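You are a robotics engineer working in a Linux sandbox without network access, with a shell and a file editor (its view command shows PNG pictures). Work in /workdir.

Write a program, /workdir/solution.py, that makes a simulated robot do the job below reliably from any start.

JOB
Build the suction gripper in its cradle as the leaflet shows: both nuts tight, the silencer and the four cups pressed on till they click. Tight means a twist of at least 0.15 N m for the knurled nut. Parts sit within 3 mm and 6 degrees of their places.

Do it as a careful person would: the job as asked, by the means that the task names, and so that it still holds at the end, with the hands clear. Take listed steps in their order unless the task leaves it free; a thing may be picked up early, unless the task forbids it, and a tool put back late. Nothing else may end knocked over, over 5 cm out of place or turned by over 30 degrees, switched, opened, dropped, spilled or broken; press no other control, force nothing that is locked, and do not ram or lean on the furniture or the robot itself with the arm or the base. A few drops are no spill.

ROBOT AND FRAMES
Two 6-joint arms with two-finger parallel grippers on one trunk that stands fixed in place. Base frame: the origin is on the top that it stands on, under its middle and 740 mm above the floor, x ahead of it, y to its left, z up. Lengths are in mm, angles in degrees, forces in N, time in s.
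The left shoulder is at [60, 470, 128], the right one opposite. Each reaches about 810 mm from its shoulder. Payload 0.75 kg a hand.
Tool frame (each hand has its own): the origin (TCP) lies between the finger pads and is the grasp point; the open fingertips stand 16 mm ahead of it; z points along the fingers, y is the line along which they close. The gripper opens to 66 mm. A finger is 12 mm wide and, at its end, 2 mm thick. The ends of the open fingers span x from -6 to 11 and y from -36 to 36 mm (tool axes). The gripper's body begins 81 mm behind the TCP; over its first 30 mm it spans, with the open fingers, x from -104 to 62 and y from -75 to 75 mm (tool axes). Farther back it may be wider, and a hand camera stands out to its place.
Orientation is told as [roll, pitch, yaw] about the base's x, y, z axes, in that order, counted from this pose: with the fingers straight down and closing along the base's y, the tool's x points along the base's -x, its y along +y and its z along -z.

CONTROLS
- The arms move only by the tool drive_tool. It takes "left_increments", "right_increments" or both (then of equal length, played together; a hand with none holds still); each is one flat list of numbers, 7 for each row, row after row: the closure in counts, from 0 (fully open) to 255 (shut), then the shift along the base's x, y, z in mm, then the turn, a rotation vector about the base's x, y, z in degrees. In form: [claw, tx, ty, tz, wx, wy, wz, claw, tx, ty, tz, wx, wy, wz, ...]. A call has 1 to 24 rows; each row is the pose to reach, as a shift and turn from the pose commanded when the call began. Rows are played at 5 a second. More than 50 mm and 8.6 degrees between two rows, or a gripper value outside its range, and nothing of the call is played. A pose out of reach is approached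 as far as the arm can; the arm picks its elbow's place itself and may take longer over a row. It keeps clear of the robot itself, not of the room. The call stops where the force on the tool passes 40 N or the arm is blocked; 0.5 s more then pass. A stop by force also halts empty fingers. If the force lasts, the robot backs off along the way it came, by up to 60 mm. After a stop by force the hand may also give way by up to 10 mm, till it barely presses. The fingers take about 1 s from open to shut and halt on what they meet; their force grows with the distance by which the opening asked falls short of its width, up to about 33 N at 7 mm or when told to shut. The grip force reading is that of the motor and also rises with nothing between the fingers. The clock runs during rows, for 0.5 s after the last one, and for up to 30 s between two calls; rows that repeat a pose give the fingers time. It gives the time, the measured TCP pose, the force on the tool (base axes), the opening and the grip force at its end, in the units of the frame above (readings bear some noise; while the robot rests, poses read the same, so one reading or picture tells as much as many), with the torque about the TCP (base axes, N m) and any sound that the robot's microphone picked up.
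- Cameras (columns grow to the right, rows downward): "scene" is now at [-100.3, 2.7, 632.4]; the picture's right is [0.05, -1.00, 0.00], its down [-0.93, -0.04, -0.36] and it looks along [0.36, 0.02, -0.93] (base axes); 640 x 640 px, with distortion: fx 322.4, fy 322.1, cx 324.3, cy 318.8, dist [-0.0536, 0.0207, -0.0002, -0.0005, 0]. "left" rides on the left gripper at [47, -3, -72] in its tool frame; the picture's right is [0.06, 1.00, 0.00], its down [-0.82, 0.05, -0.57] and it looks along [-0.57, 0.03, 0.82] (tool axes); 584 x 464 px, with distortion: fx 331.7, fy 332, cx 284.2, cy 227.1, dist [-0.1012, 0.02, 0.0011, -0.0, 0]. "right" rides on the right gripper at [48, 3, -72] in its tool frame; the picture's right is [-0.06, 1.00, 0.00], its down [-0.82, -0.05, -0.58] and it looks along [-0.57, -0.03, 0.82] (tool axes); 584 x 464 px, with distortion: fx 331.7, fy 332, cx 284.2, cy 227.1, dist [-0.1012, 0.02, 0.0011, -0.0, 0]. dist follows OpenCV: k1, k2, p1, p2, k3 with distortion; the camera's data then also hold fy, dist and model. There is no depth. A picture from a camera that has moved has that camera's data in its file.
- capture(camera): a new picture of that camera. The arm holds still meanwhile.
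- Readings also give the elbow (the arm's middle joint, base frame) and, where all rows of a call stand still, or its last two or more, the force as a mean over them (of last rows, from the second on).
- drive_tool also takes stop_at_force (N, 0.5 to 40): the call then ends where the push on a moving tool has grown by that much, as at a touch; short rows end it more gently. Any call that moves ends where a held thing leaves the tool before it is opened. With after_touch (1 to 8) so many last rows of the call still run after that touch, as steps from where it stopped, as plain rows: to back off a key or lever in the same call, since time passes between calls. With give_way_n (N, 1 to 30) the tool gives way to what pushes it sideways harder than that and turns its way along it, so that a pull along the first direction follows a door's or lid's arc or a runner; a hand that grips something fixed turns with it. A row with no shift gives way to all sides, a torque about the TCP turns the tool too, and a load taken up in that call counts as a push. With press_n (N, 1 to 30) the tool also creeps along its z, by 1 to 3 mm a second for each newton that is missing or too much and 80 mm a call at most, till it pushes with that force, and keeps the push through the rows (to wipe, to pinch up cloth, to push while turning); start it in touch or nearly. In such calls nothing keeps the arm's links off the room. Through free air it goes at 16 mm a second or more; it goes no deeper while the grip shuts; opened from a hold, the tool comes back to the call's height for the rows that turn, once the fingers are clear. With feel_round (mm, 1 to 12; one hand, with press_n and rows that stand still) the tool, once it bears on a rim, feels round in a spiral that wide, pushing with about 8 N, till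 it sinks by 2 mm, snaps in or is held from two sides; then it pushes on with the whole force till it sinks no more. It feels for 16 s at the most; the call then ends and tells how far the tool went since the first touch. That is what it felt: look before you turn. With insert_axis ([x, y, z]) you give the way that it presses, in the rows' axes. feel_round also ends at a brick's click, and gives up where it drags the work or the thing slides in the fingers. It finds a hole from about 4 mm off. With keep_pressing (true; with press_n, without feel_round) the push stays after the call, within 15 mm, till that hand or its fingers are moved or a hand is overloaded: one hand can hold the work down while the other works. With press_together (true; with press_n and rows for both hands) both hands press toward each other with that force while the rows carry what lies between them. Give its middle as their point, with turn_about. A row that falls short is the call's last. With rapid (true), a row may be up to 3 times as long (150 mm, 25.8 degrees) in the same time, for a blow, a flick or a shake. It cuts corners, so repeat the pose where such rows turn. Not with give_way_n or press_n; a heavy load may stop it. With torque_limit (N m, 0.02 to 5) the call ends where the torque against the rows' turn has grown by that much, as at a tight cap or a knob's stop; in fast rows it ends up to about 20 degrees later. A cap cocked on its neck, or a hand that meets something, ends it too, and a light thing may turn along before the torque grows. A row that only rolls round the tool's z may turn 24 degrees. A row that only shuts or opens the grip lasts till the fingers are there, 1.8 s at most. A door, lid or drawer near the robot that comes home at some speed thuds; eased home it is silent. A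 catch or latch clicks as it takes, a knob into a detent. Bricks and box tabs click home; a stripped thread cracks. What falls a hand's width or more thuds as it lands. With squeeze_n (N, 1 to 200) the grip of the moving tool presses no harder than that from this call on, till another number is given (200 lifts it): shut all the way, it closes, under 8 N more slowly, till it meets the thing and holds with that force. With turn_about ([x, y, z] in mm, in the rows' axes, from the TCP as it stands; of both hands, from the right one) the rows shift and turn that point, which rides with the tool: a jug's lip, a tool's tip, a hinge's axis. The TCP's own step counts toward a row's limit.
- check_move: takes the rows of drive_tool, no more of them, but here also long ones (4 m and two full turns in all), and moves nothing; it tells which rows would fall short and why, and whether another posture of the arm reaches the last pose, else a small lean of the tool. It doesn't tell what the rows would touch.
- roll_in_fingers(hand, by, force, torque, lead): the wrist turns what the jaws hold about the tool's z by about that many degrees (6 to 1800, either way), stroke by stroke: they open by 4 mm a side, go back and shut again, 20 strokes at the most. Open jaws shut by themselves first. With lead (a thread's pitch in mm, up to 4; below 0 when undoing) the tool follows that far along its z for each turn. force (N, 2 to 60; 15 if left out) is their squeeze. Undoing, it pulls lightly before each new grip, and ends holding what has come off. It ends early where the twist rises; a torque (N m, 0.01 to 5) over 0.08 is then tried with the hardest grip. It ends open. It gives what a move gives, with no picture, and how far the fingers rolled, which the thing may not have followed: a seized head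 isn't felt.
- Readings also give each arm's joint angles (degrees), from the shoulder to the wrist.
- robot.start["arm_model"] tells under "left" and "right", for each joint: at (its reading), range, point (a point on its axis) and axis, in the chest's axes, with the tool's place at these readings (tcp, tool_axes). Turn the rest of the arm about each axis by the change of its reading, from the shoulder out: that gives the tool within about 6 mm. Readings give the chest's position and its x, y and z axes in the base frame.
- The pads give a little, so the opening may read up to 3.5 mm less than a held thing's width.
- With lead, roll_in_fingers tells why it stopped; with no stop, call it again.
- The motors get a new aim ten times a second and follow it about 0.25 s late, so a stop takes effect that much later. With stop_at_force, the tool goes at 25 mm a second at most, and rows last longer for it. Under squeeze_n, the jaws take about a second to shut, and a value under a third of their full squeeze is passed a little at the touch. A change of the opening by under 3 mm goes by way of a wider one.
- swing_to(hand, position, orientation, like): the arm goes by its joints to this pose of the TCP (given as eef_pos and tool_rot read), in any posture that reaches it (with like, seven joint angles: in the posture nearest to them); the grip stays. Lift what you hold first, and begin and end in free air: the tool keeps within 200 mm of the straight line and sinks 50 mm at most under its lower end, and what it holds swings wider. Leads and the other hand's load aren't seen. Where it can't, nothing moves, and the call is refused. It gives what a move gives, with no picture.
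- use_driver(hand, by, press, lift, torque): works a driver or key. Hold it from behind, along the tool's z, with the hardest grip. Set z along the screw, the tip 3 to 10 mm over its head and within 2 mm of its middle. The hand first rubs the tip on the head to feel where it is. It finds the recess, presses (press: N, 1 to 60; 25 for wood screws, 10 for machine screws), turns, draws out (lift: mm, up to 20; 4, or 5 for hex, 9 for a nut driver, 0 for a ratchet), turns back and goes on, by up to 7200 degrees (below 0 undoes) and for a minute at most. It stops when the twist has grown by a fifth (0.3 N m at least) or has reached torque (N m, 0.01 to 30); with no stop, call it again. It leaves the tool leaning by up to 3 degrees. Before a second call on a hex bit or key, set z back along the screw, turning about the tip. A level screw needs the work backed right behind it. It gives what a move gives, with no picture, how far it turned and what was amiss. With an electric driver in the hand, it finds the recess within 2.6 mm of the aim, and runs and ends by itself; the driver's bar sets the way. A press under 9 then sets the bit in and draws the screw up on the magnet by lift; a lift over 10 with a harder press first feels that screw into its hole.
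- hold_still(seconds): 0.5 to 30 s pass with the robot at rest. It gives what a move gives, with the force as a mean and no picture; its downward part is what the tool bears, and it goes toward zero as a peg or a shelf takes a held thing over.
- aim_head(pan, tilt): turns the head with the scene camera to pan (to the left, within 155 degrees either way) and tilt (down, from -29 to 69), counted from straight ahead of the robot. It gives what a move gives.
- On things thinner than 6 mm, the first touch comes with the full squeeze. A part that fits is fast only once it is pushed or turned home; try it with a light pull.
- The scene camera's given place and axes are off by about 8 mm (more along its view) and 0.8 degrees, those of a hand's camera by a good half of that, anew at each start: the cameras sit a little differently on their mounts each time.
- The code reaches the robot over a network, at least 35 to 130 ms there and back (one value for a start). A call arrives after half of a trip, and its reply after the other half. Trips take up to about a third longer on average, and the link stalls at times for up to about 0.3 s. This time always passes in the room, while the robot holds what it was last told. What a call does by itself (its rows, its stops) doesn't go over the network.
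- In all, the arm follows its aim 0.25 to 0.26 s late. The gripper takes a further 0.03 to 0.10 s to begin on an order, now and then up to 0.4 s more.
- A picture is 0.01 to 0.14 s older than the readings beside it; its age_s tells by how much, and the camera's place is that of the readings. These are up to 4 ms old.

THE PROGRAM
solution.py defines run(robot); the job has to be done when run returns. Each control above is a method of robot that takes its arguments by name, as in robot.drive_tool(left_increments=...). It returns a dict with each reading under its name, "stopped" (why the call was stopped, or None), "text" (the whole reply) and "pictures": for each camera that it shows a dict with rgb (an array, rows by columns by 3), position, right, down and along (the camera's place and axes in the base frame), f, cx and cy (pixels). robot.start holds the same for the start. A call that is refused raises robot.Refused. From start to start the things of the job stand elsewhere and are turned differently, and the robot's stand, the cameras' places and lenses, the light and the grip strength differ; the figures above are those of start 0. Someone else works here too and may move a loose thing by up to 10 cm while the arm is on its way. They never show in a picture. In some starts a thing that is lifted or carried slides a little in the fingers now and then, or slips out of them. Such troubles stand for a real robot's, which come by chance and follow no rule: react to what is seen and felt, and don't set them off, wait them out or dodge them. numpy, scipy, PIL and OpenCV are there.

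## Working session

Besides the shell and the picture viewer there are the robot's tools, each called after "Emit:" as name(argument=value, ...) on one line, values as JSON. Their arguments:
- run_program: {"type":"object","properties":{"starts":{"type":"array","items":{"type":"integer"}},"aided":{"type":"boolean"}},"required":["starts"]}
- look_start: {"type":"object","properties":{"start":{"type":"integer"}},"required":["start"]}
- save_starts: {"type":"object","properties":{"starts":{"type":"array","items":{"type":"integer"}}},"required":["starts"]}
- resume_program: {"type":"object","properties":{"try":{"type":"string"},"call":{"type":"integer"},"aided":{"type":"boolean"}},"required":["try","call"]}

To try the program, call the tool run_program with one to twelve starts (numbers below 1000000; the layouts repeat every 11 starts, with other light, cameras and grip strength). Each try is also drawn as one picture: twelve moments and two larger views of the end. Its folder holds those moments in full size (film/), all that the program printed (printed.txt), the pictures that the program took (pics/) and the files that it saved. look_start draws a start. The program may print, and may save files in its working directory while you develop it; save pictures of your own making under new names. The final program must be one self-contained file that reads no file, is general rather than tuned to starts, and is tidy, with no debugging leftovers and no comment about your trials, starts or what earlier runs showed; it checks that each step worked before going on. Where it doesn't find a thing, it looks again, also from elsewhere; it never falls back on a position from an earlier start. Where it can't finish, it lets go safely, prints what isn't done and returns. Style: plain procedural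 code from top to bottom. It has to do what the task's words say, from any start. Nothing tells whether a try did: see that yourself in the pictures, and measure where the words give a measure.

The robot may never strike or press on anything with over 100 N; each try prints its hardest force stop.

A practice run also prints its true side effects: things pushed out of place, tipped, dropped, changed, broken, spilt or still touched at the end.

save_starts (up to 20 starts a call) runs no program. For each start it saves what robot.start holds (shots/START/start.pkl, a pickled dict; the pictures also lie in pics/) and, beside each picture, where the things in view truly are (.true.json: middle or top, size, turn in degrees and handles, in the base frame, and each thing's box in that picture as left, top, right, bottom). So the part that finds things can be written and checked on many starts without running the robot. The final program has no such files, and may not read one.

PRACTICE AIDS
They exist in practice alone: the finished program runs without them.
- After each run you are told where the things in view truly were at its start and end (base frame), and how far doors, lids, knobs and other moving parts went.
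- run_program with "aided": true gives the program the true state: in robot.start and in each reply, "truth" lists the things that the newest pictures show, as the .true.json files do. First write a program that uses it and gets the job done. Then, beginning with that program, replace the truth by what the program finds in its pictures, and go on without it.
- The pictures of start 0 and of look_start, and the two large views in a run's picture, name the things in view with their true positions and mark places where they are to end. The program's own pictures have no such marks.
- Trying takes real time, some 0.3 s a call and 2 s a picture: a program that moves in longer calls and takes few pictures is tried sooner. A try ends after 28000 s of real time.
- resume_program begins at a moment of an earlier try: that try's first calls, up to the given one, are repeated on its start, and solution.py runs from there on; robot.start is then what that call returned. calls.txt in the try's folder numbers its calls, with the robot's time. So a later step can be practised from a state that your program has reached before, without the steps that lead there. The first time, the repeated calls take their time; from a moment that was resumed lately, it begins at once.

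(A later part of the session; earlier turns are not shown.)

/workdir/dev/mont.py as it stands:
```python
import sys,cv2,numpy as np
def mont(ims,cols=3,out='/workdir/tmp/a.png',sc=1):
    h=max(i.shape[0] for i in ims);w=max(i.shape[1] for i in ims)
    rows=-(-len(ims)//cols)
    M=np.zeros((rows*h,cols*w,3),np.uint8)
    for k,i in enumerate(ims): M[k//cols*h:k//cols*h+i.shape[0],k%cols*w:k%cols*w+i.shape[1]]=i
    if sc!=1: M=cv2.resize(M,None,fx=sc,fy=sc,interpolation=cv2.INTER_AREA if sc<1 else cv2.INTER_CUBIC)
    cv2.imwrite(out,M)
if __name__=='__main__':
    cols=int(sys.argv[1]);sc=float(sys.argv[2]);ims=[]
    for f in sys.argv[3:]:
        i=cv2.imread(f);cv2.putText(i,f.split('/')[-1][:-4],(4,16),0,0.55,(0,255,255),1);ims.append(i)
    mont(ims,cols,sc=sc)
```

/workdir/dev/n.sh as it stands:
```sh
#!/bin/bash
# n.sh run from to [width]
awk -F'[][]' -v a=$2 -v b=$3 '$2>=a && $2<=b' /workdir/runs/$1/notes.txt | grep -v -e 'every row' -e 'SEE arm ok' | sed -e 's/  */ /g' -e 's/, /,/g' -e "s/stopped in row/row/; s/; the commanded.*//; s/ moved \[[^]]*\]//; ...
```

Emit:
run_program(starts=[2,3,4,8], aided=true)

```text
start 2: the program ran to its end; ended at 814 s after 354 calls; force stops 0; side effects: none; picture: runs/022_start2/film.png
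truly, at the start (base frame, mm): gripper body middle [235.0, -185.0, 27.0], turned 74.0 degrees; retaining plate middle [-1.0, -172.0, 19.0], turned 73.0 degrees; cup stem middle [207.0, 196.0, 30.0], turned 82.0 degrees; cup stem middle [214.0, 241.0, 30.0], turned 82.0 degrees; cup stem middle [220.0, 285.0, 30.0], turned 82.0 degrees; cup stem middle [226.0, 330.0, 30.0], turned 82.0 degrees; suction cup middle [110.0, 205.0, 20.0], turned 85.0 degrees; suction cup middle [114.0, 252.0, 20.0], turned 85.0 degrees; suction cup middle [118.0, 300.0, 20.0], turned 85.0 degrees; suction cup middle [123.0, 348.0, 20.0], turned 85.0 degrees; knurled nut middle [28.0, 131.0, 10.0], turned 102.0 degrees; knurled nut middle [-67.0, 175.0, 10.0], turned 52.0 degrees; exhaust silencer middle [8.0, 240.0, 15.0], turned 77.0 degrees; stem holder middle [217.0, 263.0, 8.0], turned 82.0 degrees; cup holder middle [116.0, 276.0, 7.0], turned 85.0 degrees
truly, at the end (base frame, mm): gripper body middle [235.0, -185.0, 27.0], turned 74.0 degrees; retaining plate middle [-1.0, -172.0, 19.0], turned 73.0 degrees; cup stem middle [-4.0, 169.0, 6.0], turned 21.0 degrees; cup stem middle [213.0, 243.0, 30.0], turned 81.0 degrees; cup stem middle [219.0, 287.0, 30.0], turned 81.0 degrees; cup stem middle [226.0, 332.0, 30.0], turned 81.0 degrees; suction cup middle [134.0, 124.0, 10.0], turned -123.0 degrees; suction cup middle [114.0, 253.0, 20.0], turned 85.0 degrees; suction cup middle [118.0, 301.0, 20.0], turned 85.0 degrees; suction cup middle [123.0, 348.0, 20.0], turned 85.0 degrees; knurled nut middle [28.0, 131.0, 10.0], turned 102.0 degrees; knurled nut middle [273.0, 228.0, 11.0], turned -142.0 degrees; exhaust silencer middle [189.0, 137.0, 8.0], turned -22.0 degrees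; stem holder middle [216.0, 265.0, 8.0], turned 81.0 degrees; cup holder middle [116.0, 277.0, 7.0], turned 85.0 degrees
[152] TROUBLE stopped in row 6 (left hand): the held thing left the tool; the commanded pose is now the measured one
[184] TROUBLE the fingers can't get at the fallen cup
[278] TROUBLE the fingers can't get at the fallen nut
[349] TROUBLE the silencer is not where it was seen
calls 354 robot s 813.7 real s 914

start 3: the program ran to its end; ended at 386 s after 162 calls; force stops 0; side effects: none; picture: runs/022_start3/film.png
truly, at the start (base frame, mm): gripper body middle [71.0, 280.0, 27.0], turned -85.0 degrees; retaining plate middle [152.0, 256.0, 19.0], turned -96.0 degrees; cup stem middle [41.0, -160.0, 30.0], turned -117.0 degrees; cup stem middle [20.0, -200.0, 30.0], turned -117.0 degrees; cup stem middle [0.0, -240.0, 30.0], turned -117.0 degrees; cup stem middle [-21.0, -280.0, 30.0], turned -117.0 degrees; suction cup middle [119.0, -150.0, 20.0], turned -90.0 degrees; suction cup middle [119.0, -198.0, 20.0], turned -90.0 degrees; suction cup middle [120.0, -246.0, 20.0], turned -90.0 degrees; suction cup middle [120.0, -294.0, 20.0], turned -90.0 degrees; knurled nut middle [184.0, -126.0, 10.0], turned -94.0 degrees; knurled nut middle [101.0, -98.0, 10.0], turned -82.0 degrees; exhaust silencer middle [231.0, -284.0, 15.0], turned -113.0 degrees; black antistatic tote middle [500.0, 480.0, 28.0], turned -92.0 degrees; price list book middle [500.0, -370.0, 8.0], turned -96.0 degrees; black antistatic tote middle [500.0, -740.0, 28.0], turned -86.0 degrees
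truly, at the end (base frame, mm): gripper body middle [71.0, 280.0, 27.0], turned -85.0 degrees; retaining plate middle [152.0, 256.0, 19.0], turned -96.0 degrees; cup stem middle [40.0, -160.0, 30.0], turned -117.0 degrees; cup stem middle [20.0, -200.0, 30.0], turned -117.0 degrees; cup stem middle [-1.0, -240.0, 30.0], turned -117.0 degrees; cup stem middle [194.0, -181.0, 24.0], turned -99.0 degrees; suction cup middle [119.0, -150.0, 20.0], turned -90.0 degrees; suction cup middle [151.0, -232.0, 10.0], turned 4.0 degrees; suction cup middle [120.0, -246.0, 20.0], turned -90.0 degrees; suction cup middle [120.0, -294.0, 20.0], turned -90.0 degrees; knurled nut middle [184.0, -126.0, 10.0], turned -94.0 degrees; knurled nut middle [28.0, -447.0, 12.0], turned 63.0 degrees; exhaust silencer middle [186.0, -269.0, 8.0], turned 33.0 degrees; black antistatic tote middle [500.0, 480.0, 28.0], turned -92.0 degrees; price list book middle [500.0, -370.0, 8.0], turned -96.0 degrees; black antistatic tote middle [500.0, -740.0, 28.0], turned -86.0 degrees
[61] stands stem
[91] TROUBLE the fingers can't get at the fallen cup
[126] stands nut
[158] TROUBLE the silencer is not where it was seen
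calls 162 robot s 386.4 real s 484

start 4: the program ran to its end; ended at 778 s after 357 calls; force stops 0; side effects: none; picture: runs/022_start4/film.png
truly, at the start (base frame, mm): gripper body middle [12.0, 159.0, 27.0], turned -64.0 degrees; retaining plate middle [189.0, 214.0, 19.0], turned -94.0 degrees; cup stem middle [31.0, -178.0, 30.0], turned -84.0 degrees; cup stem middle [36.0, -222.0, 30.0], turned -84.0 degrees; cup stem middle [41.0, -267.0, 30.0], turned -84.0 degrees; cup stem middle [45.0, -312.0, 30.0], turned -84.0 degrees; suction cup middle [127.0, -219.0, 20.0], turned -91.0 degrees; suction cup middle [127.0, -267.0, 20.0], turned -91.0 degrees; suction cup middle [126.0, -315.0, 20.0], turned -91.0 degrees; suction cup middle [125.0, -363.0, 20.0], turned -91.0 degrees; knurled nut middle [207.0, -212.0, 10.0], turned -88.0 degrees; knurled nut middle [310.0, -284.0, 10.0], turned -61.0 degrees; exhaust silencer middle [240.0, -340.0, 15.0], turned -63.0 degrees; price list book middle [500.0, -470.0, 8.0], turned -96.0 degrees; black antistatic tote middle [500.0, 380.0, 28.0], turned -92.0 degrees; cup holder middle [126.0, -291.0, 7.0], turned -91.0 degrees
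truly, at the end (base frame, mm): gripper body middle [12.0, 159.0, 27.0], turned -64.0 degrees; retaining plate middle [189.0, 214.0, 19.0], turned -94.0 degrees; cup stem middle [209.0, -175.0, 24.0], turned -115.0 degrees; cup stem middle [36.0, -222.0, 30.0], turned -84.0 degrees; cup stem middle [41.0, -267.0, 30.0], turned -84.0 degrees; cup stem middle [45.0, -312.0, 30.0], turned -84.0 degrees; suction cup middle [127.0, -219.0, 20.0], turned -91.0 degrees; suction cup middle [382.0, -344.0, 10.0], turned 42.0 degrees; suction cup middle [126.0, -315.0, 20.0], turned -91.0 degrees; suction cup middle [125.0, -363.0, 20.0], turned -91.0 degrees; knurled nut middle [195.0, -126.0, 12.0], turned -146.0 degrees; knurled nut middle [310.0, -284.0, 10.0], turned -61.0 degrees; exhaust silencer middle [341.0, -501.0, 15.0], turned 61.0 degrees; price list book middle [500.0, -470.0, 8.0], turned -96.0 degrees; black antistatic tote middle [500.0, 380.0, 28.0], turned -92.0 degrees; cup holder middle [126.0, -291.0, 7.0], turned -91.0 degrees
[58] stands stem
[227] TROUBLE the cup does not stay upright
[260] TROUBLE the nut is not where it was seen
[357] stands silencer
calls 357 robot s 772.4 real s 886

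start 8: the program ran to its end; ended at 849 s after 620 calls; force stops 0; side effects: none; picture: runs/022_start8/film.png
truly, at the start (base frame, mm): gripper body middle [45.0, 241.0, 27.0], turned -93.0 degrees; retaining plate middle [188.0, 322.0, 19.0], turned -95.0 degrees; cup stem middle [43.0, -165.0, 30.0], turned -110.0 degrees; cup stem middle [27.0, -208.0, 30.0], turned -110.0 degrees; cup stem middle [12.0, -250.0, 30.0], turned -110.0 degrees; cup stem middle [-3.0, -292.0, 30.0], turned -110.0 degrees; suction cup middle [108.0, -134.0, 20.0], turned -85.0 degrees; suction cup middle [112.0, -182.0, 20.0], turned -85.0 degrees; suction cup middle [116.0, -230.0, 20.0], turned -85.0 degrees; suction cup middle [120.0, -278.0, 20.0], turned -85.0 degrees; knurled nut middle [230.0, -53.0, 10.0], turned -115.0 degrees; knurled nut middle [176.0, -191.0, 10.0], turned -99.0 degrees; exhaust silencer middle [293.0, -175.0, 15.0], turned -126.0 degrees; leaflet middle [451.0, 93.0, 133.0], turned -105.0 degrees; cup holder middle [114.0, -206.0, 7.0], turned -85.0 degrees; stem holder middle [20.0, -229.0, 8.0], turned -110.0 degrees
truly, at the end (base frame, mm): gripper body middle [45.0, 241.0, 27.0], turned -93.0 degrees; retaining plate middle [188.0, 322.0, 19.0], turned -95.0 degrees; cup stem middle [43.0, -165.0, 30.0], turned -110.0 degrees; cup stem middle [27.0, -208.0, 30.0], turned -110.0 degrees; cup stem middle [12.0, -250.0, 30.0], turned -110.0 degrees; cup stem middle [301.0, -224.0, 24.0], turned 75.0 degrees; suction cup middle [345.0, -285.0, 10.0], turned -117.0 degrees; suction cup middle [112.0, -183.0, 20.0], turned -85.0 degrees; suction cup middle [116.0, -231.0, 20.0], turned -85.0 degrees; suction cup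 middle [120.0, -279.0, 20.0], turned -85.0 degrees; knurled nut middle [230.0, -53.0, 10.0], turned -115.0 degrees; knurled nut middle [247.0, -89.0, 12.0], turned 5.0 degrees; exhaust silencer middle [293.0, -175.0, 15.0], turned -126.0 degrees; black antistatic tote middle [500.0, 480.0, 28.0], turned -92.0 degrees; price list book middle [500.0, -370.0, 8.0], turned -96.0 degrees; black antistatic tote middle [500.0, -740.0, 28.0], turned -86.0 degrees
[127] stands stem
[294] TROUBLE the cup does not stay upright
[329] TROUBLE the nut is not where it was seen
[342] Setback: the silencer is not where it was seen
[353] Setback: the silencer is not where it was seen
[363] Setback: the silencer is not where it was seen
[429] Setback: no grip on the silencer is in reach
[489] Setback: no grip on the silencer is in reach
[551] Setback: no grip on the silencer is in reach
[611] Setback: no grip on the silencer is in reach
[614] TROUBLE a pose is out of the arm's reach
calls 620 robot s 849.3 real s 1034
```

```bash
cd /workdir && grep -E "EXAMINE|SEE (cup|nut|silencer|stem)|PRINT" runs/022_start8/notes.txt | sed -e 's/  */ /g' -e 's/ moved \[[^]]*\]//' -e 's/slot \[[^]]*\]//' | cut -c1-200 | head -90
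```

```text
[35] SEE stem ok 0.82 at [ 2.93 -294.54 5.98] yaw -0.0 tilt 1.3  ERR [ 6.04 -3.06 -0.52] t0 y-110 0.3s
[46] SEE stem ok 0.80 at [ 2.27 -290.45 5.92] yaw 0.0 tilt 0.4  ERR [ 5.16 1.45 -0.58] t0 y-110 0.1s
[48] SEE stem ok 0.78 at [ 2.44 -289.54 5.91] yaw 0.0 tilt 0.5  ERR [ 5.3 2.32 -0.59] t0 y-110 0.2s
[52] SEE stem ok 0.72 at [ 2.3 -290.57 54.88] yaw 33.4 tilt 0.7  ERR [ 5.55 2.53 -0.62] t0 y-109 0.7s
[67] EXAMINE 10 [0.45 0.27 0.28 0.33 0.31 0.08 0.22 0.28 0.67 1.46 1.56 1.31 0.39 0.49 0.33 0.33 0.14 0.38 0.55 0.77 0.64]
[68] SEE stem ok 0.81 at [ 172.09 -243.21 7.59] yaw -228.1 tilt 94.0  ERR [ 4.43 2.23 -0.05] t94 y42 0.2s
[72] SEE stem ok 0.78 at [ 171.41 -242.54 7.57] yaw -228.4 tilt 94.0  ERR [ 3.83 2.98 -0.05] t94 y42 0.2s
[75] SEE stem ok 0.81 at [ 171.17 -242.58 7.59] yaw -228.4 tilt 94.0  ERR [ 3.62 2.95 -0.05] t94 y42 0.2s
[79] SEE stem ok 0.90 at [ 172.06 -242.94 56.51] yaw -48.1 tilt 93.3  ERR [3.39 2.52 0.17] t93 y42 0.1s
[84] SEE stem ok 0.89 at [ 320.36 -219.49 66.64] yaw 1.8 tilt 93.9  ERR [3.92 2.8 0.05] t93 y92 0.1s
[95] EXAMINE 12 [0.5 0.45 0.4 0.6 0.61 0.37 0.14 0.28 0.26 0.19 0.33 1.45 1.64 1.49 0.46 0.26 0.44 0.38 0.27 0.23 0.52]
[96] SEE stem ok 0.90 at [ 320.21 -220.05 7.57] yaw -178.6 tilt 94.0  ERR [ 4.78 3.4 -0.06] t94 y92 0.2s
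[100] SEE stem ok 0.87 at [ 319.62 -219.93 7.63] yaw -178.9 tilt 94.0  ERR [ 4.18 3.63 -0.02] t94 y92 0.1s
[104] SEE stem ok 0.84 at [ 319.14 -219.99 7.66] yaw -179.0 tilt 94.1  ERR [ 3.7 3.59 -0. ] t94 y92 0.1s
[108] SEE stem ok 0.87 at [ 319.31 -219.89 57.26] yaw 1.3 tilt 93.4  ERR [1.86 3.57 0.87] t94 y92 0.2s
[114] SEE stem ok 0.79 at [ 304.19 -219.45 45.54] yaw 1.1 tilt 7.7  ERR [3.02 3.55 2.82] t8 y74 0.2s
[126] EXAMINE 0 [1.68 1.63 0.67 0.39 0.43 0.35 0.37 0.44 0.43 0.31 0.32 0.34 0.37 0.32 0.37 0.3 0.39 0.33 0.31 0.21 0.36]
[127] SEE stem ok 0.87 at [ 304.63 -220.32 -0.01] yaw 0.0 tilt 0.0  ERR [ 3.62 3.67 -0.51] t0 y75 0.1s
[127] PRINT stands stem
[131] SEE cup ok 0.94 at [ 111.46 -131.15 8.01] yaw 0.0 tilt 0.3  ERR [3.41 2.8 0.01] t0 y-85 0.1s
[135] SEE cup ok 0.90 at [ 111.38 -131.35 8.02] yaw 0.0 tilt 0.8  ERR [3.26 2.53 0.02] t0 y-85 0.1s
[139] SEE cup ok 0.84 at [ 111.42 -131.22 8.03] yaw 0.0 tilt 0.8  ERR [3.31 2.66 0.02] t0 y-85 0.1s
[143] SEE cup ok 0.80 at [ 112.04 -131.61 58.4 ] yaw 51.1 tilt 0.9  ERR [2.88 3.29 0.39] t1 y-86 0.2s
[156] EXAMINE 2 [0.57 0.53 1.83 0.41 0.42 0.46 0.39 0.44 0.44 0.41 0.36 0.44 0.56 0.54 0.5 0.38 0.46 0.47 0.49 0.46 0.49]
[157] SEE cup ok 0.97 at [ 243.65 -215.37 23.89] yaw -0.0 tilt 179.4  ERR [ 2.77 2.65 -0.11] t180 y38 0.1s
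[162] SEE cup ok 0.77 at [ 245.18 -214.5 23.85] yaw 0.2 tilt 179.1  ERR [ 4.35 3.6 -0.15] t180 y38 0.3s
[166] SEE cup ok 0.75 at [ 244.85 -214.35 23.86] yaw 0.4 tilt 179.0  ERR [ 4.03 3.78 -0.14] t180 y38 0.3s
[170] SEE cup ok 0.70 at [ 245.46 -213.54 75.1 ] yaw 68.7 tilt 176.7  ERR [3.11 3.24 0.12] t176 y37 1.1s
[176] SEE cup ok 0.70 at [ 359.84 -282.52 67.16] yaw -7.5 tilt 94.0  ERR [2.97 4.03 0.33] t93 y-93 0.4s
[188] EXAMINE 12 [0.53 0.48 0.77 0.39 0.34 0.43 0.48 0.47 0.38 0.36 1.37 1.7 1.74 1.43 0.42 0.41 0.41 0.46 0.49 0.5 0.46]
[189] SEE cup ok 0.93 at [ 363. -280.05 7.73] yaw -188.3 tilt 75.0  ERR [3.53 3.63 0.84] t77 y-112 0.1s
[193] SEE cup ok 0.87 at [ 362.73 -280.1 7.73] yaw -188.3 tilt 75.0  ERR [3.26 3.57 0.84] t77 y-112 0.1s
[195] SEE cup ok 0.83 at [ 362. -280.26 7.74] yaw -188.4 tilt 75.1  ERR [2.53 3.43 0.84] t77 y-112 0.1s
[199] SEE cup ok 0.84 at [ 361.23 -280.87 58.12] yaw -8.3 tilt 76.7  ERR [1.68 3.82 0.88] t78 y-112 0.2s
[204] SEE cup ok 0.82 at [ 357.59 -282.98 66.44] yaw -10.9 tilt 76.6  ERR [2.13 3.24 0.23] t78 y-115 0.2s
[215] EXAMINE 12 [0.55 0.5 0.73 0.36 0.4 0.35 0.43 0.46 0.42 0.35 1.39 1.69 1.69 1.38 0.63 0.46 0.42 0.44 0.48 0.48 0.46]
[216] SEE cup ok 0.91 at [ 355.83 -284.54 7.71] yaw -190.0 tilt 75.0  ERR [1.41 4.48 0.82] t76 y-121 0.1s
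[220] SEE cup ok 0.87 at [ 356.56 -284.8 7.7 ] yaw -190.1 tilt 75.0  ERR [2.16 4.23 0.82] t76 y-121 0.1s
[224] SEE cup ok 0.86 at [ 356.23 -284.98 7.72] yaw -190.1 tilt 75.0  ERR [1.82 4.05 0.83] t76 y-121 0.1s
[228] SEE cup ok 0.82 at [ 356.33 -284.6 57.8 ] yaw -10.1 tilt 77.2  ERR [1.81 4.43 0.46] t78 y-118 0.2s
[233] SEE cup ok 0.81 at [ 357.7 -282.49 65.99] yaw -10.6 tilt 77.4  ERR [2.19 4.66 0.62] t78 y-118 0.2s
[244] EXAMINE 12 [0.54 0.49 0.71 0.37 0.41 0.32 0.48 0.49 0.4 0.47 1.39 1.7 1.71 1.4 0.46 0.41 0.41 0.43 0.45 0.48 0.44]
[245] SEE cup ok 0.93 at [ 356.39 -283.34 7.72] yaw -190.0 tilt 75.0  ERR [1.98 3.68 0.83] t78 y-118 0.1s
[249] SEE cup ok 0.87 at [ 356.61 -283.26 7.71] yaw -190.2 tilt 75.0  ERR [2.2 3.79 0.81] t78 y-118 0.1s
[252] SEE cup ok 0.81 at [ 356.11 -283.17 7.71] yaw -190.2 tilt 75.1  ERR [1.7 3.88 0.8 ] t78 y-118 0.1s
[256] SEE cup ok 0.82 at [ 356.12 -282.78 57. ] yaw -9.4 tilt 77.8  ERR [1.55 4.13 0.53] t79 y-115 0.2s
[261] SEE cup ok 0.81 at [ 357.17 -282.39 67.18] yaw -9.7 tilt 77.7  ERR [1.61 4.57 0.74] t79 y-116 0.2s
[272] EXAMINE 12 [0.56 0.51 0.71 0.38 0.38 0.35 0.43 0.45 0.42 0.33 1.41 1.71 1.73 1.44 0.45 0.43 0.43 0.47 0.46 0.48 0.46]
[273] SEE cup ok 0.93 at [ 358.05 -282.83 7.72] yaw -189.4 tilt 75.0  ERR [1.62 4.07 0.83] t78 y-118 0.2s
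[277] SEE cup ok 0.87 at [ 358.21 -282.59 7.71] yaw -189.6 tilt 75.0  ERR [1.78 4.34 0.81] t78 y-118 0.1s
[279] SEE cup ok 0.80 at [ 357.79 -282.69 7.72] yaw -189.7 tilt 75.1  ERR [1.36 4.26 0.81] t78 y-118 0.1s
[283] SEE cup ok 0.81 at [ 358.9 -282.16 58.56] yaw -8.3 tilt 77.9  ERR [1.29 4.53 0.07] t79 y-114 0.2s
[288] SEE cup ok 0.82 at [ 357.38 -282.56 66.28] yaw -9.8 tilt 77.8  ERR [1.82 4.44 0.81] t79 y-116 0.2s
[294] PRINT TROUBLE the cup does not stay upright
[303] SEE nut ok 0.88 at [ 177.5 -186.33 -0.01] yaw 0.0 tilt 0.0  ERR [ 2.5 2.67 -0.01] t0 y-100 0.1s
[307] SEE nut ok 0.85 at [ 177.33 -186.13 -0.01] yaw 0.0 tilt 0.0  ERR [ 2.33 2.87 -0.01] t0 y-100 0.1s
[311] SEE nut ok 0.82 at [ 177.3 -186.19 -0. ] yaw 0.0 tilt 0.0  ERR [ 2.3 2.81 -0. ] t0 y-100 0.1s
[315] SEE nut ok 0.72 at [ 177.45 -185.98 48.68] yaw 82.8 tilt 0.3  ERR [ 2.44 2.97 -0.32] t0 y-99 0.7s
[328] EXAMINE 0 [0.98 0.93 0.67 0.68 0.67 0.52 0.59 0.8 0.91 0.8 0.65 0.63 0.72 0.74 0.77 0.85 0.96 0.92 0.9 0.76 0.67]
[329] SEE nut MISS 0.37 at [248.97 -86.09 0. ] yaw 0.0 tilt 0.0  ERR [ 1.97 2.91 -2. ] t90 y5 0.3s
[329] PRINT TROUBLE the nut is not where it was seen
[338] SEE silencer ok 0.78 at [ 295.23 -171.3 0. ] yaw 0.0 tilt 0.0  ERR [2.22 3.7 0. ] t0 y-126 0.3s
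[342] SEE silencer MISS 0.50 at [ 295.23 -171.31 0. ] yaw 0.0 tilt 0.0  ERR [2.22 3.69 0. ] t0 y-126 0.2s
[342] PRINT Setback: the silencer is not where it was seen
[353] SEE silencer MISS 0.15 at [302.73 -75.21 0. ] yaw 0.0 tilt 0.0  ERR [ 9.73 99.79 0. ] t0 y-126 0.3s
[353] PRINT Setback: the silencer is not where it was seen
[363] SEE silencer MISS 0.10 at [386.04 250.62 0. ] yaw 0.0 tilt 0.0  ERR [ 93.04 425.62 0. ] t0 y-126 0.2s
[363] PRINT Setback: the silencer is not where it was seen
[429] PRINT Setback: no grip on the silencer is in reach
[489] PRINT Setback: no grip on the silencer is in reach
[551] PRINT Setback: no grip on the silencer is in reach
[611] PRINT Setback: no grip on the silencer is in reach
[614] PRINT TROUBLE a pose is out of the arm's reach
```

View /workdir/runs/022_start8/film.png

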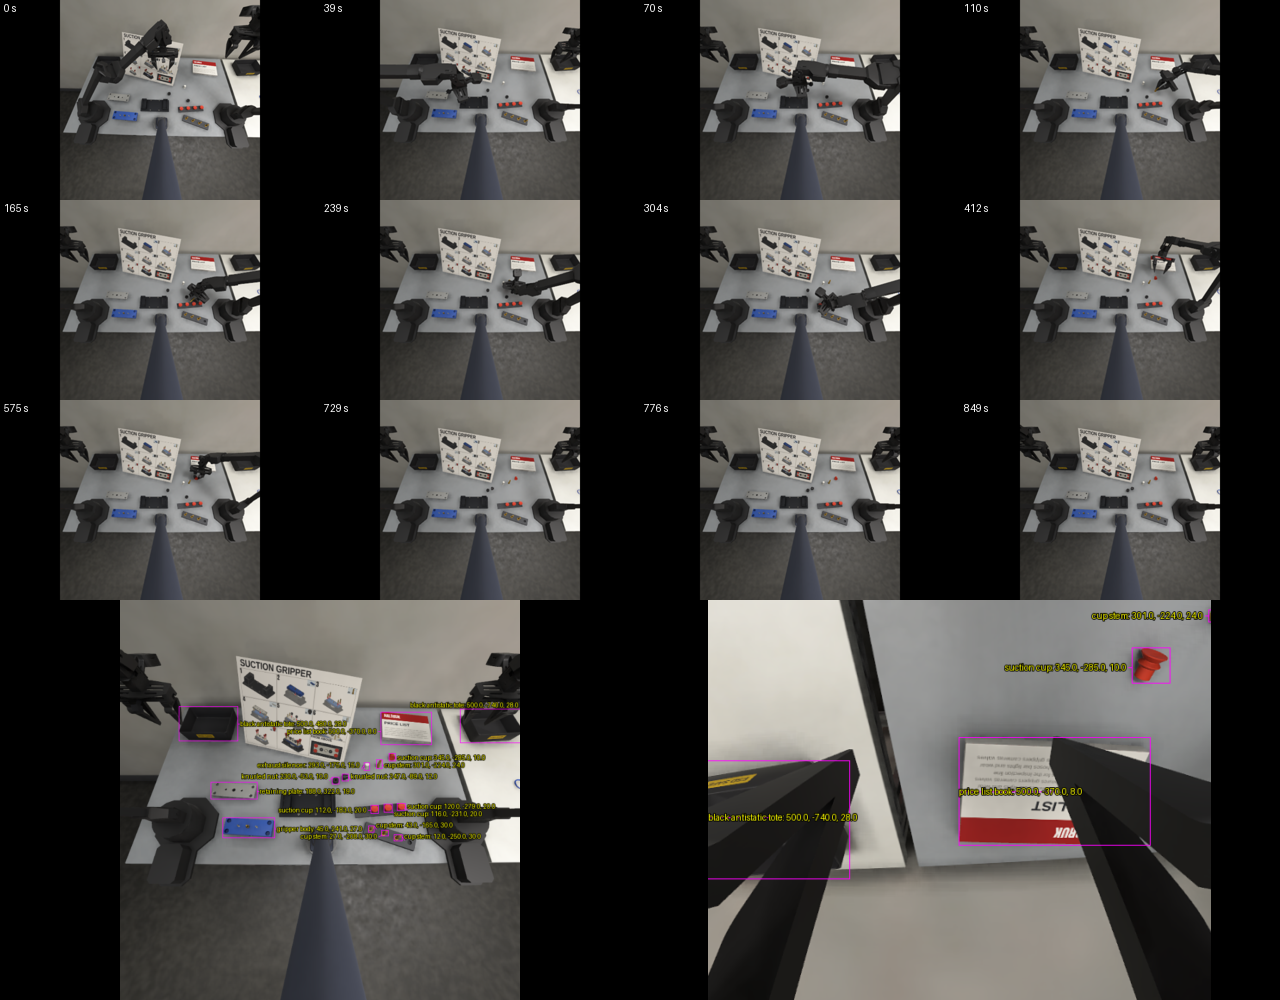

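```bash
cd /workdir && R=runs/022_start8/ov; python3 dev/mont.py 4 1.2 $R/0338_silencer.jpg $R/0342_silencer.jpg $R/0353_silencer.jpg $R/0329_nut.jpg runs/022_start4/ov/0260_nut.jpg runs/022_start3/ov/0158_silencer.jpg runs/022_start2/ov/0349_silencer.jpg runs/022_start3/ov/0126_nut.jpg; cat dev/rp.py | head -60; ls dev
```

```text
import sys;sys.path.insert(0,'/workdir/dev')
from replay import replay
for r in sys.argv[1:]: print(r,len(replay(r)),flush=True)
c1.py
c2.py
c3.py
c4.py
c5.py
c6.py
c7.py
c8.py
dry.py
e_fric.py
e_noise.py
f1.py
f2.py
g1.py
h0.py
h1.py
h2.py
h3.py
h4.py
l1.py
m1.py
mk.sh
mont.py
n.sh
off.py
plot.py
replay.py
res.sh
rp.py
s1.py
slides.py
sub.py
t1.py
v0.py
wrap.py
x_drop.py
xkin.py
xlib.py
```

View /workdir/tmp/a.png

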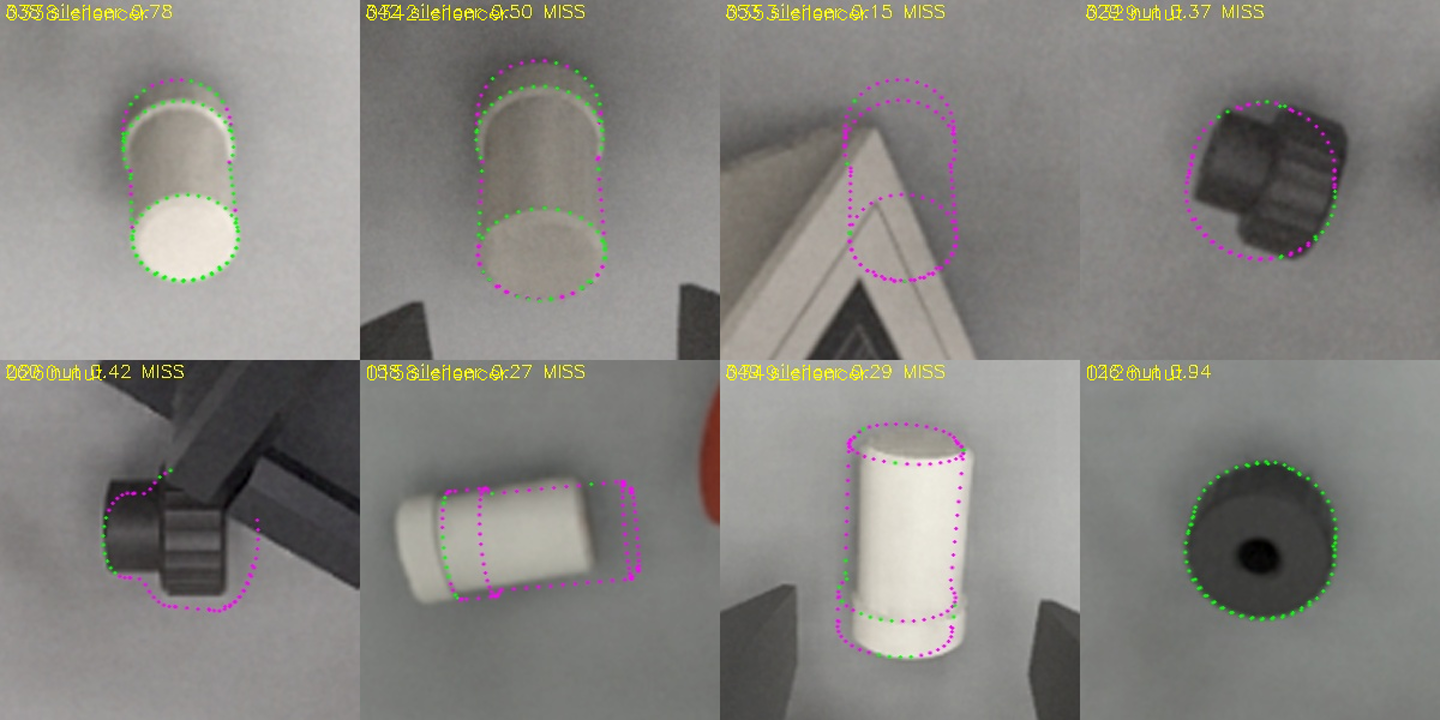

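```bash
cd /workdir && f(){ grep -E "EXAMINE|SEE (cup|nut|silencer|stem)|PRINT|fall short" runs/$1/notes.txt | awk -F'[][]' -v a=$2 -v b=$3 '$2>=a && $2<=b' | sed -e 's/  */ /g' -e 's/ moved \[[^]]*\]//' -e 's/slot \[[^]]*\]//' | cut -c1-170; }; echo S2; f 022_start2 60 160 | tail -22;  f 022_start2 180 354 | grep -v "tilt 0\.[0-9] "; echo S3; f 022_start3 85 92; f 022_start3 150 160; echo S4; f 022_start4 280 360
```

```text
S2
[63] SEE stem ok 0.85 at [ 80.63 176.41 7.47] yaw 89.9 tilt 93.8  ERR [10.66 -3.14 -0.08] t94 y-7 0.1s
[66] SEE stem ok 0.84 at [ 80.51 176.47 7.49] yaw 89.9 tilt 93.8  ERR [10.54 -3.08 -0.06] t94 y-7 0.1s
[70] SEE stem ok 0.90 at [ 80. 177.82 56.14] yaw -90.6 tilt 93.7  ERR [10.23 -2.73 0.63] t94 y-6 0.1s
[75] SEE stem ok 0.88 at [ 8.58 161.86 66.52] yaw -57.4 tilt 94.7  ERR [ 8.95 -2.41 -0.4 ] t94 y27 0.1s
[86] EXAMINE 9 [0.51 0.46 0.4 0.22 0.37 0.47 0.28 0.38 1.46 1.66 1.53 0.46 0.23 0.23 0.31 0.19 0.22 0.57 0.71 0.59 0.31]
[87] SEE stem ok 0.91 at [ 10.16 162.04 7.58] yaw -237.1 tilt 94.0  ERR [ 8.42 -5.28 -0.06] t94 y27 0.2s
[91] SEE stem ok 0.82 at [ 9.98 163.66 7.56] yaw -236.9 tilt 94.0  ERR [ 8.18 -3.71 -0.07] t94 y27 0.1s
[93] SEE stem ok 0.84 at [ 10.22 163.99 7.54] yaw -236.9 tilt 94.0  ERR [ 8.4 -3.38 -0.08] t94 y27 0.1s
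[97] SEE stem ok 0.85 at [ 9.47 164.73 57.02] yaw -56.8 tilt 94.7  ERR [ 8.63 -2.68 1.11] t94 y27 0.2s
[102] SEE stem ok 0.84 at [ 9.52 165.15 66. ] yaw -55.9 tilt 94.7  ERR [ 8.38 -3.47 1.07] t94 y28 0.1s
[113] EXAMINE 9 [0.54 0.49 0.4 0.24 0.35 0.43 0.29 0.4 1.45 1.69 1.56 0.52 0.25 0.24 0.31 0.19 0.2 0.55 0.74 0.62 0.31]
[114] SEE stem ok 0.90 at [ 9.21 164.21 7.57] yaw -235.8 tilt 94.0  ERR [ 8.02 -5.41 -0.06] t94 y28 0.2s
[118] SEE stem ok 0.82 at [ 9.05 165.3 7.59] yaw -235.6 tilt 94.0  ERR [ 7.82 -4.35 -0.04] t94 y28 0.1s
[121] SEE stem ok 0.85 at [ 9.13 165.55 7.59] yaw -235.6 tilt 94.0  ERR [ 7.89 -4.1 -0.04] t94 y28 0.1s
[125] SEE stem ok 0.85 at [ 8.88 166.11 56.15] yaw -54.4 tilt 94.8  ERR [ 8.24 -3.85 0.18] t94 y31 0.2s
[130] SEE stem ok 0.85 at [ 10.43 161.88 66.4 ] yaw -55.8 tilt 93.8  ERR [ 8.24 -3.74 0.83] t92 y30 0.3s
[141] EXAMINE 9 [0.55 0.5 0.44 0.25 0.45 0.47 0.33 0.4 1.49 1.67 1.57 0.5 0.23 0.21 0.31 0.18 0.25 0.56 0.68 0.61 0.28]
[142] SEE stem ok 0.89 at [ 9.32 162.61 7.6 ] yaw -236.8 tilt 94.0  ERR [ 8.49 -4.77 -0.04] t94 y27 0.2s
[146] SEE stem ok 0.84 at [ 9.29 163.63 7.62] yaw -236.7 tilt 94.0  ERR [ 8.42 -3.77 -0.01] t94 y27 0.1s
[149] SEE stem ok 0.86 at [ 9.33 164.03 7.63] yaw -236.7 tilt 94.0  ERR [ 8.47 -3.37 -0. ] t94 y27 0.1s
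[152] PRINT TROUBLE stopped in row 6 (left hand): the held thing left the tool; the commanded pose is now the measured one
[160] SEE cup ok 0.96 at [120.45 202.03 8.02] yaw -0.0 tilt 0.4  ERR [10.42 -2.89 0.02] t0 y85 0.1s
[183] EXAMINE 20 [0.49 0.55 0.58 1.21 0.43 0.43 0.49 0.51 0.44 0.58 0.53 0.52 0.53 0.44 0.46 0.45 0.5 0.4 0.46 1.41 1.49]
[184] SEE cup ok 0.82 at [133.44 129.07 7.82] yaw -23.5 tilt 75.5  ERR [10.09 0.43 0.82] t77 y-123 0.1s
[184] PRINT TROUBLE the fingers can't get at the fallen cup
[218] EXAMINE 2 [1.29 1.24 1.7 0.69 0.68 0.82 1.09 1.22 1.16 1.13 1.11 1.11 1.03 0.82 0.78 0.77 0.76 0.62 0.57 0.71 0.69]
[219] SEE nut ok 0.87 at [169.82 171.76 19.99] yaw -0.0 tilt 180.0  ERR [10.82 -0.24 -0.01] t180 y-23 0.1s
[223] SEE nut ok 0.75 at [170.46 171.53 19.98] yaw -0.0 tilt 180.0  ERR [11.46 -0.47 -0.02] t180 y-23 0.2s
[226] SEE nut ok 0.67 at [170.47 171.98 19.99] yaw -0.0 tilt 179.9  ERR [11.47 -0.03 -0.01] t180 y-23 0.1s
[230] SEE nut ok 0.62 at [170.04 173.37 68.31] yaw -114.9 tilt 177.6  ERR [10.9 -1.03 0.32] t180 y-23 0.7s
[236] SEE nut ok 0.67 at [281.69 237.73 80.34] yaw -1.6 tilt 176.9  ERR [11.22 0.73 1.35] t180 y91 0.4s
[247] EXAMINE 2 [1.37 1.32 1.67 0.72 0.72 0.82 0.85 1.1 1.2 1.16 1.12 1.15 1.15 1.02 0.8 0.75 0.72 0.71 0.65 0.65 0.66]
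[248] SEE nut ok 0.85 at [282.41 239.04 19.99] yaw 0.0 tilt 180.0  ERR [13.41 0.04 -0.01] t180 y91 0.1s
[253] SEE nut ok 0.68 at [281.65 239.46 19.98] yaw -0.0 tilt 180.0  ERR [12.65 0.46 -0.02] t180 y91 0.3s
[256] SEE nut ok 0.59 at [281.35 239.96 19.98] yaw -0.0 tilt 180.0  ERR [12.35 0.95 -0.02] t180 y91 0.1s
[260] SEE nut ok 0.57 at [280.59 240.1 69.96] yaw -135.5 tilt 179.5  ERR [11.68 2.13 -0.04] t180 y91 1.0s
[266] SEE nut ok 0.73 at [278.96 224.89 63.52] yaw -91.9 tilt 93.3  ERR [10.29 0.87 -0.06] t94 y175 0.5s
[277] EXAMINE 7 [0.97 0.92 0.68 0.68 0.68 1.18 1.56 1.72 1.58 0.97 1.01 1. 0.92 0.92 0.75 0.74 0.6 0.56 0.6 0.53 0.67]
[278] SEE nut ok 0.88 at [282.09 221.24 6.68] yaw 79.5 tilt 63.0  ERR [10.71 2. 0.22] t63 y-142 0.1s
[278] PRINT TROUBLE the fingers can't get at the fallen nut
[312] EXAMINE 5 [0.67 0.62 0.68 0.45 0.88 1.11 1.09 0.71 0.45 0.56 0.61 0.47 0.46 0.67 0.99 1.03 0.73 0.53 0.49 0.57 0.41]
[313] SEE silencer ok 0.58 at [ 35.71 252.15 9.12] yaw 49.1 tilt 91.0  ERR [8.52 3.48 0.86] t91 y-41 0.3s
[317] SEE silencer ok 0.61 at [ 36.47 250.27 9.09] yaw 49.1 tilt 91.0  ERR [9.29 1.61 0.83] t91 y-41 0.2s
[324] SEE silencer MISS 0.49 at [ 36.47 250.27 9.09] yaw 49.1 tilt 91.0  ERR [9.29 1.61 0.83] t91 y-41 0.2s
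[328] SEE silencer ok 0.54 at [ 37.23 251.29 58.44] yaw -131.0 tilt 91.2  ERR [9.08 0.6 1.12] t93 y-40 1.0s
[333] SEE silencer ok 0.60 at [193.47 121.92 67.65] yaw -111.6 tilt 91.3  ERR [10. 0.86 0.32] t93 y-20 0.8s
[344] EXAMINE 6 [0.65 0.6 0.64 0.44 0.46 0.7 1.04 0.91 0.62 0.47 0.47 0.5 0.45 0.53 0.66 0.95 1.03 0.8 0.49 0.43 0.4 ]
[345] SEE silencer ok 0.63 at [192.18 125.93 9.11] yaw 67.0 tilt 91.0  ERR [9.05 2.73 0.85] t91 y-22 0.3s
[349] SEE silencer MISS 0.29 at [192.19 125.93 9.11] yaw 67.0 tilt 91.0  ERR [9.05 2.73 0.85] t91 y-22 0.2s
[349] PRINT TROUBLE the silencer is not where it was seen
S3
[90] EXAMINE 18 [0.48 0.52 0.56 0.43 0.46 0.59 0.47 0.37 0.44 0.51 0.54 0.55 0.48 0.51 0.41 0.46 1.28 1.61 1.68 1.49 0.53]
[91] SEE cup ok 0.76 at [ 152.59 -220.05 7.82] yaw -64.4 tilt 75.5  ERR [3.61 3.47 0.81] t77 y16 0.4s
[91] PRINT TROUBLE the fingers can't get at the fallen cup
[157] EXAMINE 9 [0.48 0.43 0.43 0.38 0.42 0.47 0.43 0.46 1.04 1.21 1.15 0.47 0.35 0.3 0.37 0.32 0.34 0.58 0.78 0.75 0.43]
[158] SEE silencer MISS 0.27 at [ 192.41 -275.62 9.1 ] yaw -240.0 tilt 91.0  ERR [-1.09 6.37 0.84] t91 y33 0.3s
[158] PRINT TROUBLE the silencer is not where it was seen
S4
[280] SEE silencer ok 0.65 at [ 238.96 -341.21 49.23] yaw 35.4 tilt 0.3  ERR [-0.07 -1.3 0.23] t0 y-64 0.7s
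[293] EXAMINE 15 [0.71 0.66 0.61 0.55 0.88 1.11 1.12 0.93 0.49 0.4 0.47 0.4 0.47 0.92 1.22 1.26 1.03 0.48 0.53 0.53 0.5 ]
[294] SEE silencer ok 0.62 at [ 214.1 -271.71 9.09] yaw -128.1 tilt 91.0  ERR [-0.15 -0.52 0.83] t91 y142 0.3s
[298] SEE silencer ok 0.66 at [ 214.56 -271.62 9.07] yaw -127.8 tilt 91.0  ERR [ 0.36 -0.46 0.81] t91 y142 0.3s
[305] SEE silencer ok 0.60 at [ 214.28 -271.5 9.07] yaw -127.6 tilt 91.0  ERR [ 0.14 -0.39 0.81] t91 y142 0.1s
[309] SEE silencer ok 0.58 at [ 215.26 -271.92 59.33] yaw 52.1 tilt 89.5  ERR [ 0.06 -0.76 0.47] t91 y141 1.2s
[315] SEE silencer ok 0.61 at [ 351.72 -514.72 65.69] yaw -51.0 tilt 88.8  ERR [ 0.29 -1.05 0.01] t91 y38 0.8s
[326] EXAMINE 9 [0.66 0.61 0.67 0.55 0.57 0.48 0.49 0.55 0.83 1.19 1.17 0.75 0.53 0.51 0.59 0.48 0.49 0.74 1.02 1.08 0.82]
[327] SEE silencer ok 0.60 at [ 351.07 -513.83 9.09] yaw -231.4 tilt 91.0  ERR [-0.28 -1.1 0.83] t91 y38 0.3s
[331] SEE silencer ok 0.75 at [ 351.37 -513.66 9.07] yaw -231.3 tilt 91.0  ERR [-0.01 -0.96 0.82] t91 y38 0.2s
[334] SEE silencer ok 0.77 at [ 351.26 -513.58 9.06] yaw -231.4 tilt 91.0  ERR [-0.09 -0.86 0.8 ] t91 y38 0.2s
[338] SEE silencer ok 0.74 at [ 352.69 -513.33 58.22] yaw -51.4 tilt 90.5  ERR [-0.67 -0.61 0.08] t91 y39 0.6s
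[344] SEE silencer ok 0.78 at [ 341.7 -502.36 46.62] yaw -50.9 tilt 4.0  ERR [ 0.22 -0.43 1.58] t4 y62 0.2s
[356] EXAMINE 0 [1.69 1.64 0.83 0.71 0.67 0.63 0.54 0.46 0.44 0.49 0.48 0.41 0.34 0.44 0.48 0.41 0.42 0.57 0.66 0.65 0.7 ]
[357] SEE silencer ok 0.80 at [ 341.16 -502.24 0. ] yaw -0.0 tilt 0.0  ERR [ 0.16 -1.24 0. ] t0 y61 0.2s
[357] PRINT stands silencer
```

```bash
cd /workdir && cat dev/replay.py; cat dev/h0.py | head -40; cat dev/dry.py | head -70; dev/n.sh 022_start2 278 279 | cut -c1-220 | head; dev/n.sh 022_start8 189 192 | cut -c1-250
```

```text
# replays a logged try and keeps a snapshot of the belief before and after each recognise call
import sys,pickle,importlib.util,copy,cv2,os
def replay(run):
    d=f'/workdir/runs/{run}'
    if os.path.exists(f'/workdir/tmp/snap_{run}.pkl'): return pickle.load(open(f'/workdir/tmp/snap_{run}.pkl','rb'))
    sp=importlib.util.spec_from_file_location('S',d+'/solution.py');S=importlib.util.module_from_spec(sp);sp.loader.exec_module(S)
    start,log=pickle.load(open(d+'/log.pkl','rb'));snaps=[]
    class End(BaseException): pass
    class R:
        class Refused(Exception): pass
        i=0
        def __getattr__(s,name):
            def f(**k):
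                if s.i>=len(log) or log[s.i][0]!=name: raise End()
                o=log[s.i][2];s.i+=1
                if isinstance(o,str): raise s.Refused(o)
                if name=='capture': R.pic=o
                return {**o,'pictures':{n:{**p,'rgb':cv2.imdecode(p['rgb'],1)} for n,p in o['pictures'].items()}}
            return f
    r=R();r.start=start
    def rec(job,view,thing,*a,**k):
        rb=job.robot;job.robot=None;memo={id(t.shape):None for t in job.things+[view.arm]};memo={k:0 for k in memo};memo[id(job.fixtures)]=0
        j,arm,th=copy.deepcopy((job,view.arm,thing),memo);job.robot=rb
        ok=S._recognise(job,view,thing,*a,**k)
        snaps.append(dict(n=r.i,job=j,arm=arm,thing=th,ok=ok,after=job.mean.copy(),reply=R.pic,run=run));return ok
    S._S.out='/workdir/tmp/dry';S.recognise=rec;S.note=lambda *a:0;S.print=lambda *a:0
    try: S._run(r)
    except (End,Exception) as e: print('replay ended',r.i,'of',len(log),repr(e))
    pickle.dump(snaps,open(f'/workdir/tmp/snap_{run}.pkl','wb'));return snaps
exec(open('/workdir/dev/off.py').read())
_N={'gripper body':'body','retaining plate':'plate','cup stem':'stem','suction cup':'cup','knurled nut':'nut','exhaust silencer':'silencer'}
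def true_of(s,job,thing,state=None):
    c=apply(where(job,thing,state),(0,0,PARTS[thing.kind].height/2))
    T=[t for t in s['reply'].get('truth',[]) if _N.get(t['name'])==thing.kind]
    return min(T,key=lambda t:norm(t['centre']-c)) if T else None
def runs(pat): return sorted(f[18:-4] for f in glob.glob(f'/workdir/tmp/snap_{pat}*.pkl'))
_cache={}
def views(kind,pat='01[78]'):
    out=[]
    for run in runs(pat):
        for s in replay(run):
            th=s['thing']
            if th.kind==kind:
                s['group']='held' if s['arm'].held is th else 'seated' if th.fitted else 'loose'
                if s['group']=='held' and abs(180-tilt_of(where(s['job'],s['arm'])))>12: s['group']='lean'
                out.append(s)
    return out
def shares(V,full=False):
    R={}
    for s in V:
        job,view,th=revive(s)
        r=best_fit(job,view,th) if full else fit_edges(job,view,th,s['after'],2.5)
        r=(getattr(r,'mean',job.mean),0,r.share);s['new']=r;R.setdefault(s['group'],[]).append(r[2])
    print('  '.join(f'{g}({len(v)}) '+' '.join(f'{x:.2f}' for x in np.percentile(v,[0,10,50])) for g,v in sorted(R.items())))
def show(V,cols=6,size=80):
    ims=[]
    for s in V:
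        job,view,th=revive(s);im=overlay(job,view,[th],s['new'][0],size=size,gam=.6);cv2.putText(im,f"{s['run'][-2:]}:{s['n']} {s['new'][2]:.2f}",(3,14),0,.5,(0,255,255),1);ims.append(im)
    mont(ims,cols)
# kinematic dry run: finds python errors before a real try
import sys,pickle;sys.path.insert(0,'/workdir')
import solution as S,numpy as np
class R:
    class Refused(Exception): pass
    def __init__(s,n):
        s.start=pickle.load(open(f'/workdir/shots/{n}/start.pkl','rb'));s.o={k:v for k,v in s.start.items() if k not in('pictures','arm_model','truth')};s.o['stopped']=None
        s.j=S.make_job(s)
    def capture(s,camera): return dict(pictures={camera:s.start['pictures'][camera]})
    def roll_in_fingers(s,**k): return dict(s.o,text='',stopped='x')
    def aim_head(s,**k): return dict(s.o,text='')
    def check_move(s,**k): return dict(text='')
    def drive_tool(s,**k):
        for a in s.j.arms:
            if a.side+'_increments' in k:
                T=S.forward(a,a.joints);L=T
                for r in np.reshape(k[a.side+'_increments'],(-1,7)):
                    G=S.pose(T[:3,3]+r[1:4],S.turn(r[4:])@T[:3,:3]);d=S.difference(G,L);L=G
                    assert S.norm(d[:3])<50 and S.norm(d[3:])<(24 if S.norm(d[:3])<1 else 8.6),d
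                    a.joints=S.solve_joints(a,G,a.joints)
                s.o.update({a.side+'_eef_pos':G[:3,3].round(1),a.side+'_tool_rot':S.Rotation.from_matrix(G[:3,:3]@S.FINGERS_DOWN).as_euler('xyz',degrees=True).round(1),a.side+'_joint angles':np.insert(a.joints,2,0),a.side+'_width':66*(1-r[0]/255)})
        return dict(s.o,text='',heard='snap',left_ft_torque=[0,0,.4],right_ft_torque=[0,0,.4],stopped='torque grew' if 'torque_limit' in k and np.random.rand()<.4 else None)
S.recognise=lambda *a,**k:True
S.check_held=lambda *a:True;S.has_hold=S.has_caught=lambda *a:True
S._S.out='/workdir/tmp/dry'
for n in eval(sys.argv[1]): S._S.n=0;S.run(R(n))
[278] SEE nut ok 0.88 at [282.09 221.24 6.68] yaw 79.5 tilt 63.0 slot [ 3.91 -6.02 -0.01 0.01 -0. -0.54] ERR [10.71 2. 0.22] t63 y-142 0.1s
[278] PRINT TROUBLE the fingers cant get at the fallen nut
[279] fix/clear_hands/relax/drive l [238.1,247.5,98.6] [0.6,3.2,-10.2] F [-0.6,1.5,-1.4] T 0.05 w 66.1 0.1 
[189] SEE cup ok 0.93 at [ 363. -280.05 7.73] yaw -188.3 tilt 75.0 slot [ 3.97 1.56 0. -0. -0. -8.29] ERR [3.53 3.63 0.84] t77 y-112 0.1s
[191] fix/stand_up/turn_over/travel/glide/drive r [349.5,-285.4,86.1] [-4.2,-0.5,-9.1] F [-1.0,-1.5,-2.2] T 0.0 w 36.1 0.0 
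[192] fix/stand_up/turn_over/travel/glide/drive r [350.2,-284.6,53.6] [-3.5,-1.1,-8.3] F [1.0,0.9,-1.4] T -0.02 w 36.1 0.1 
```

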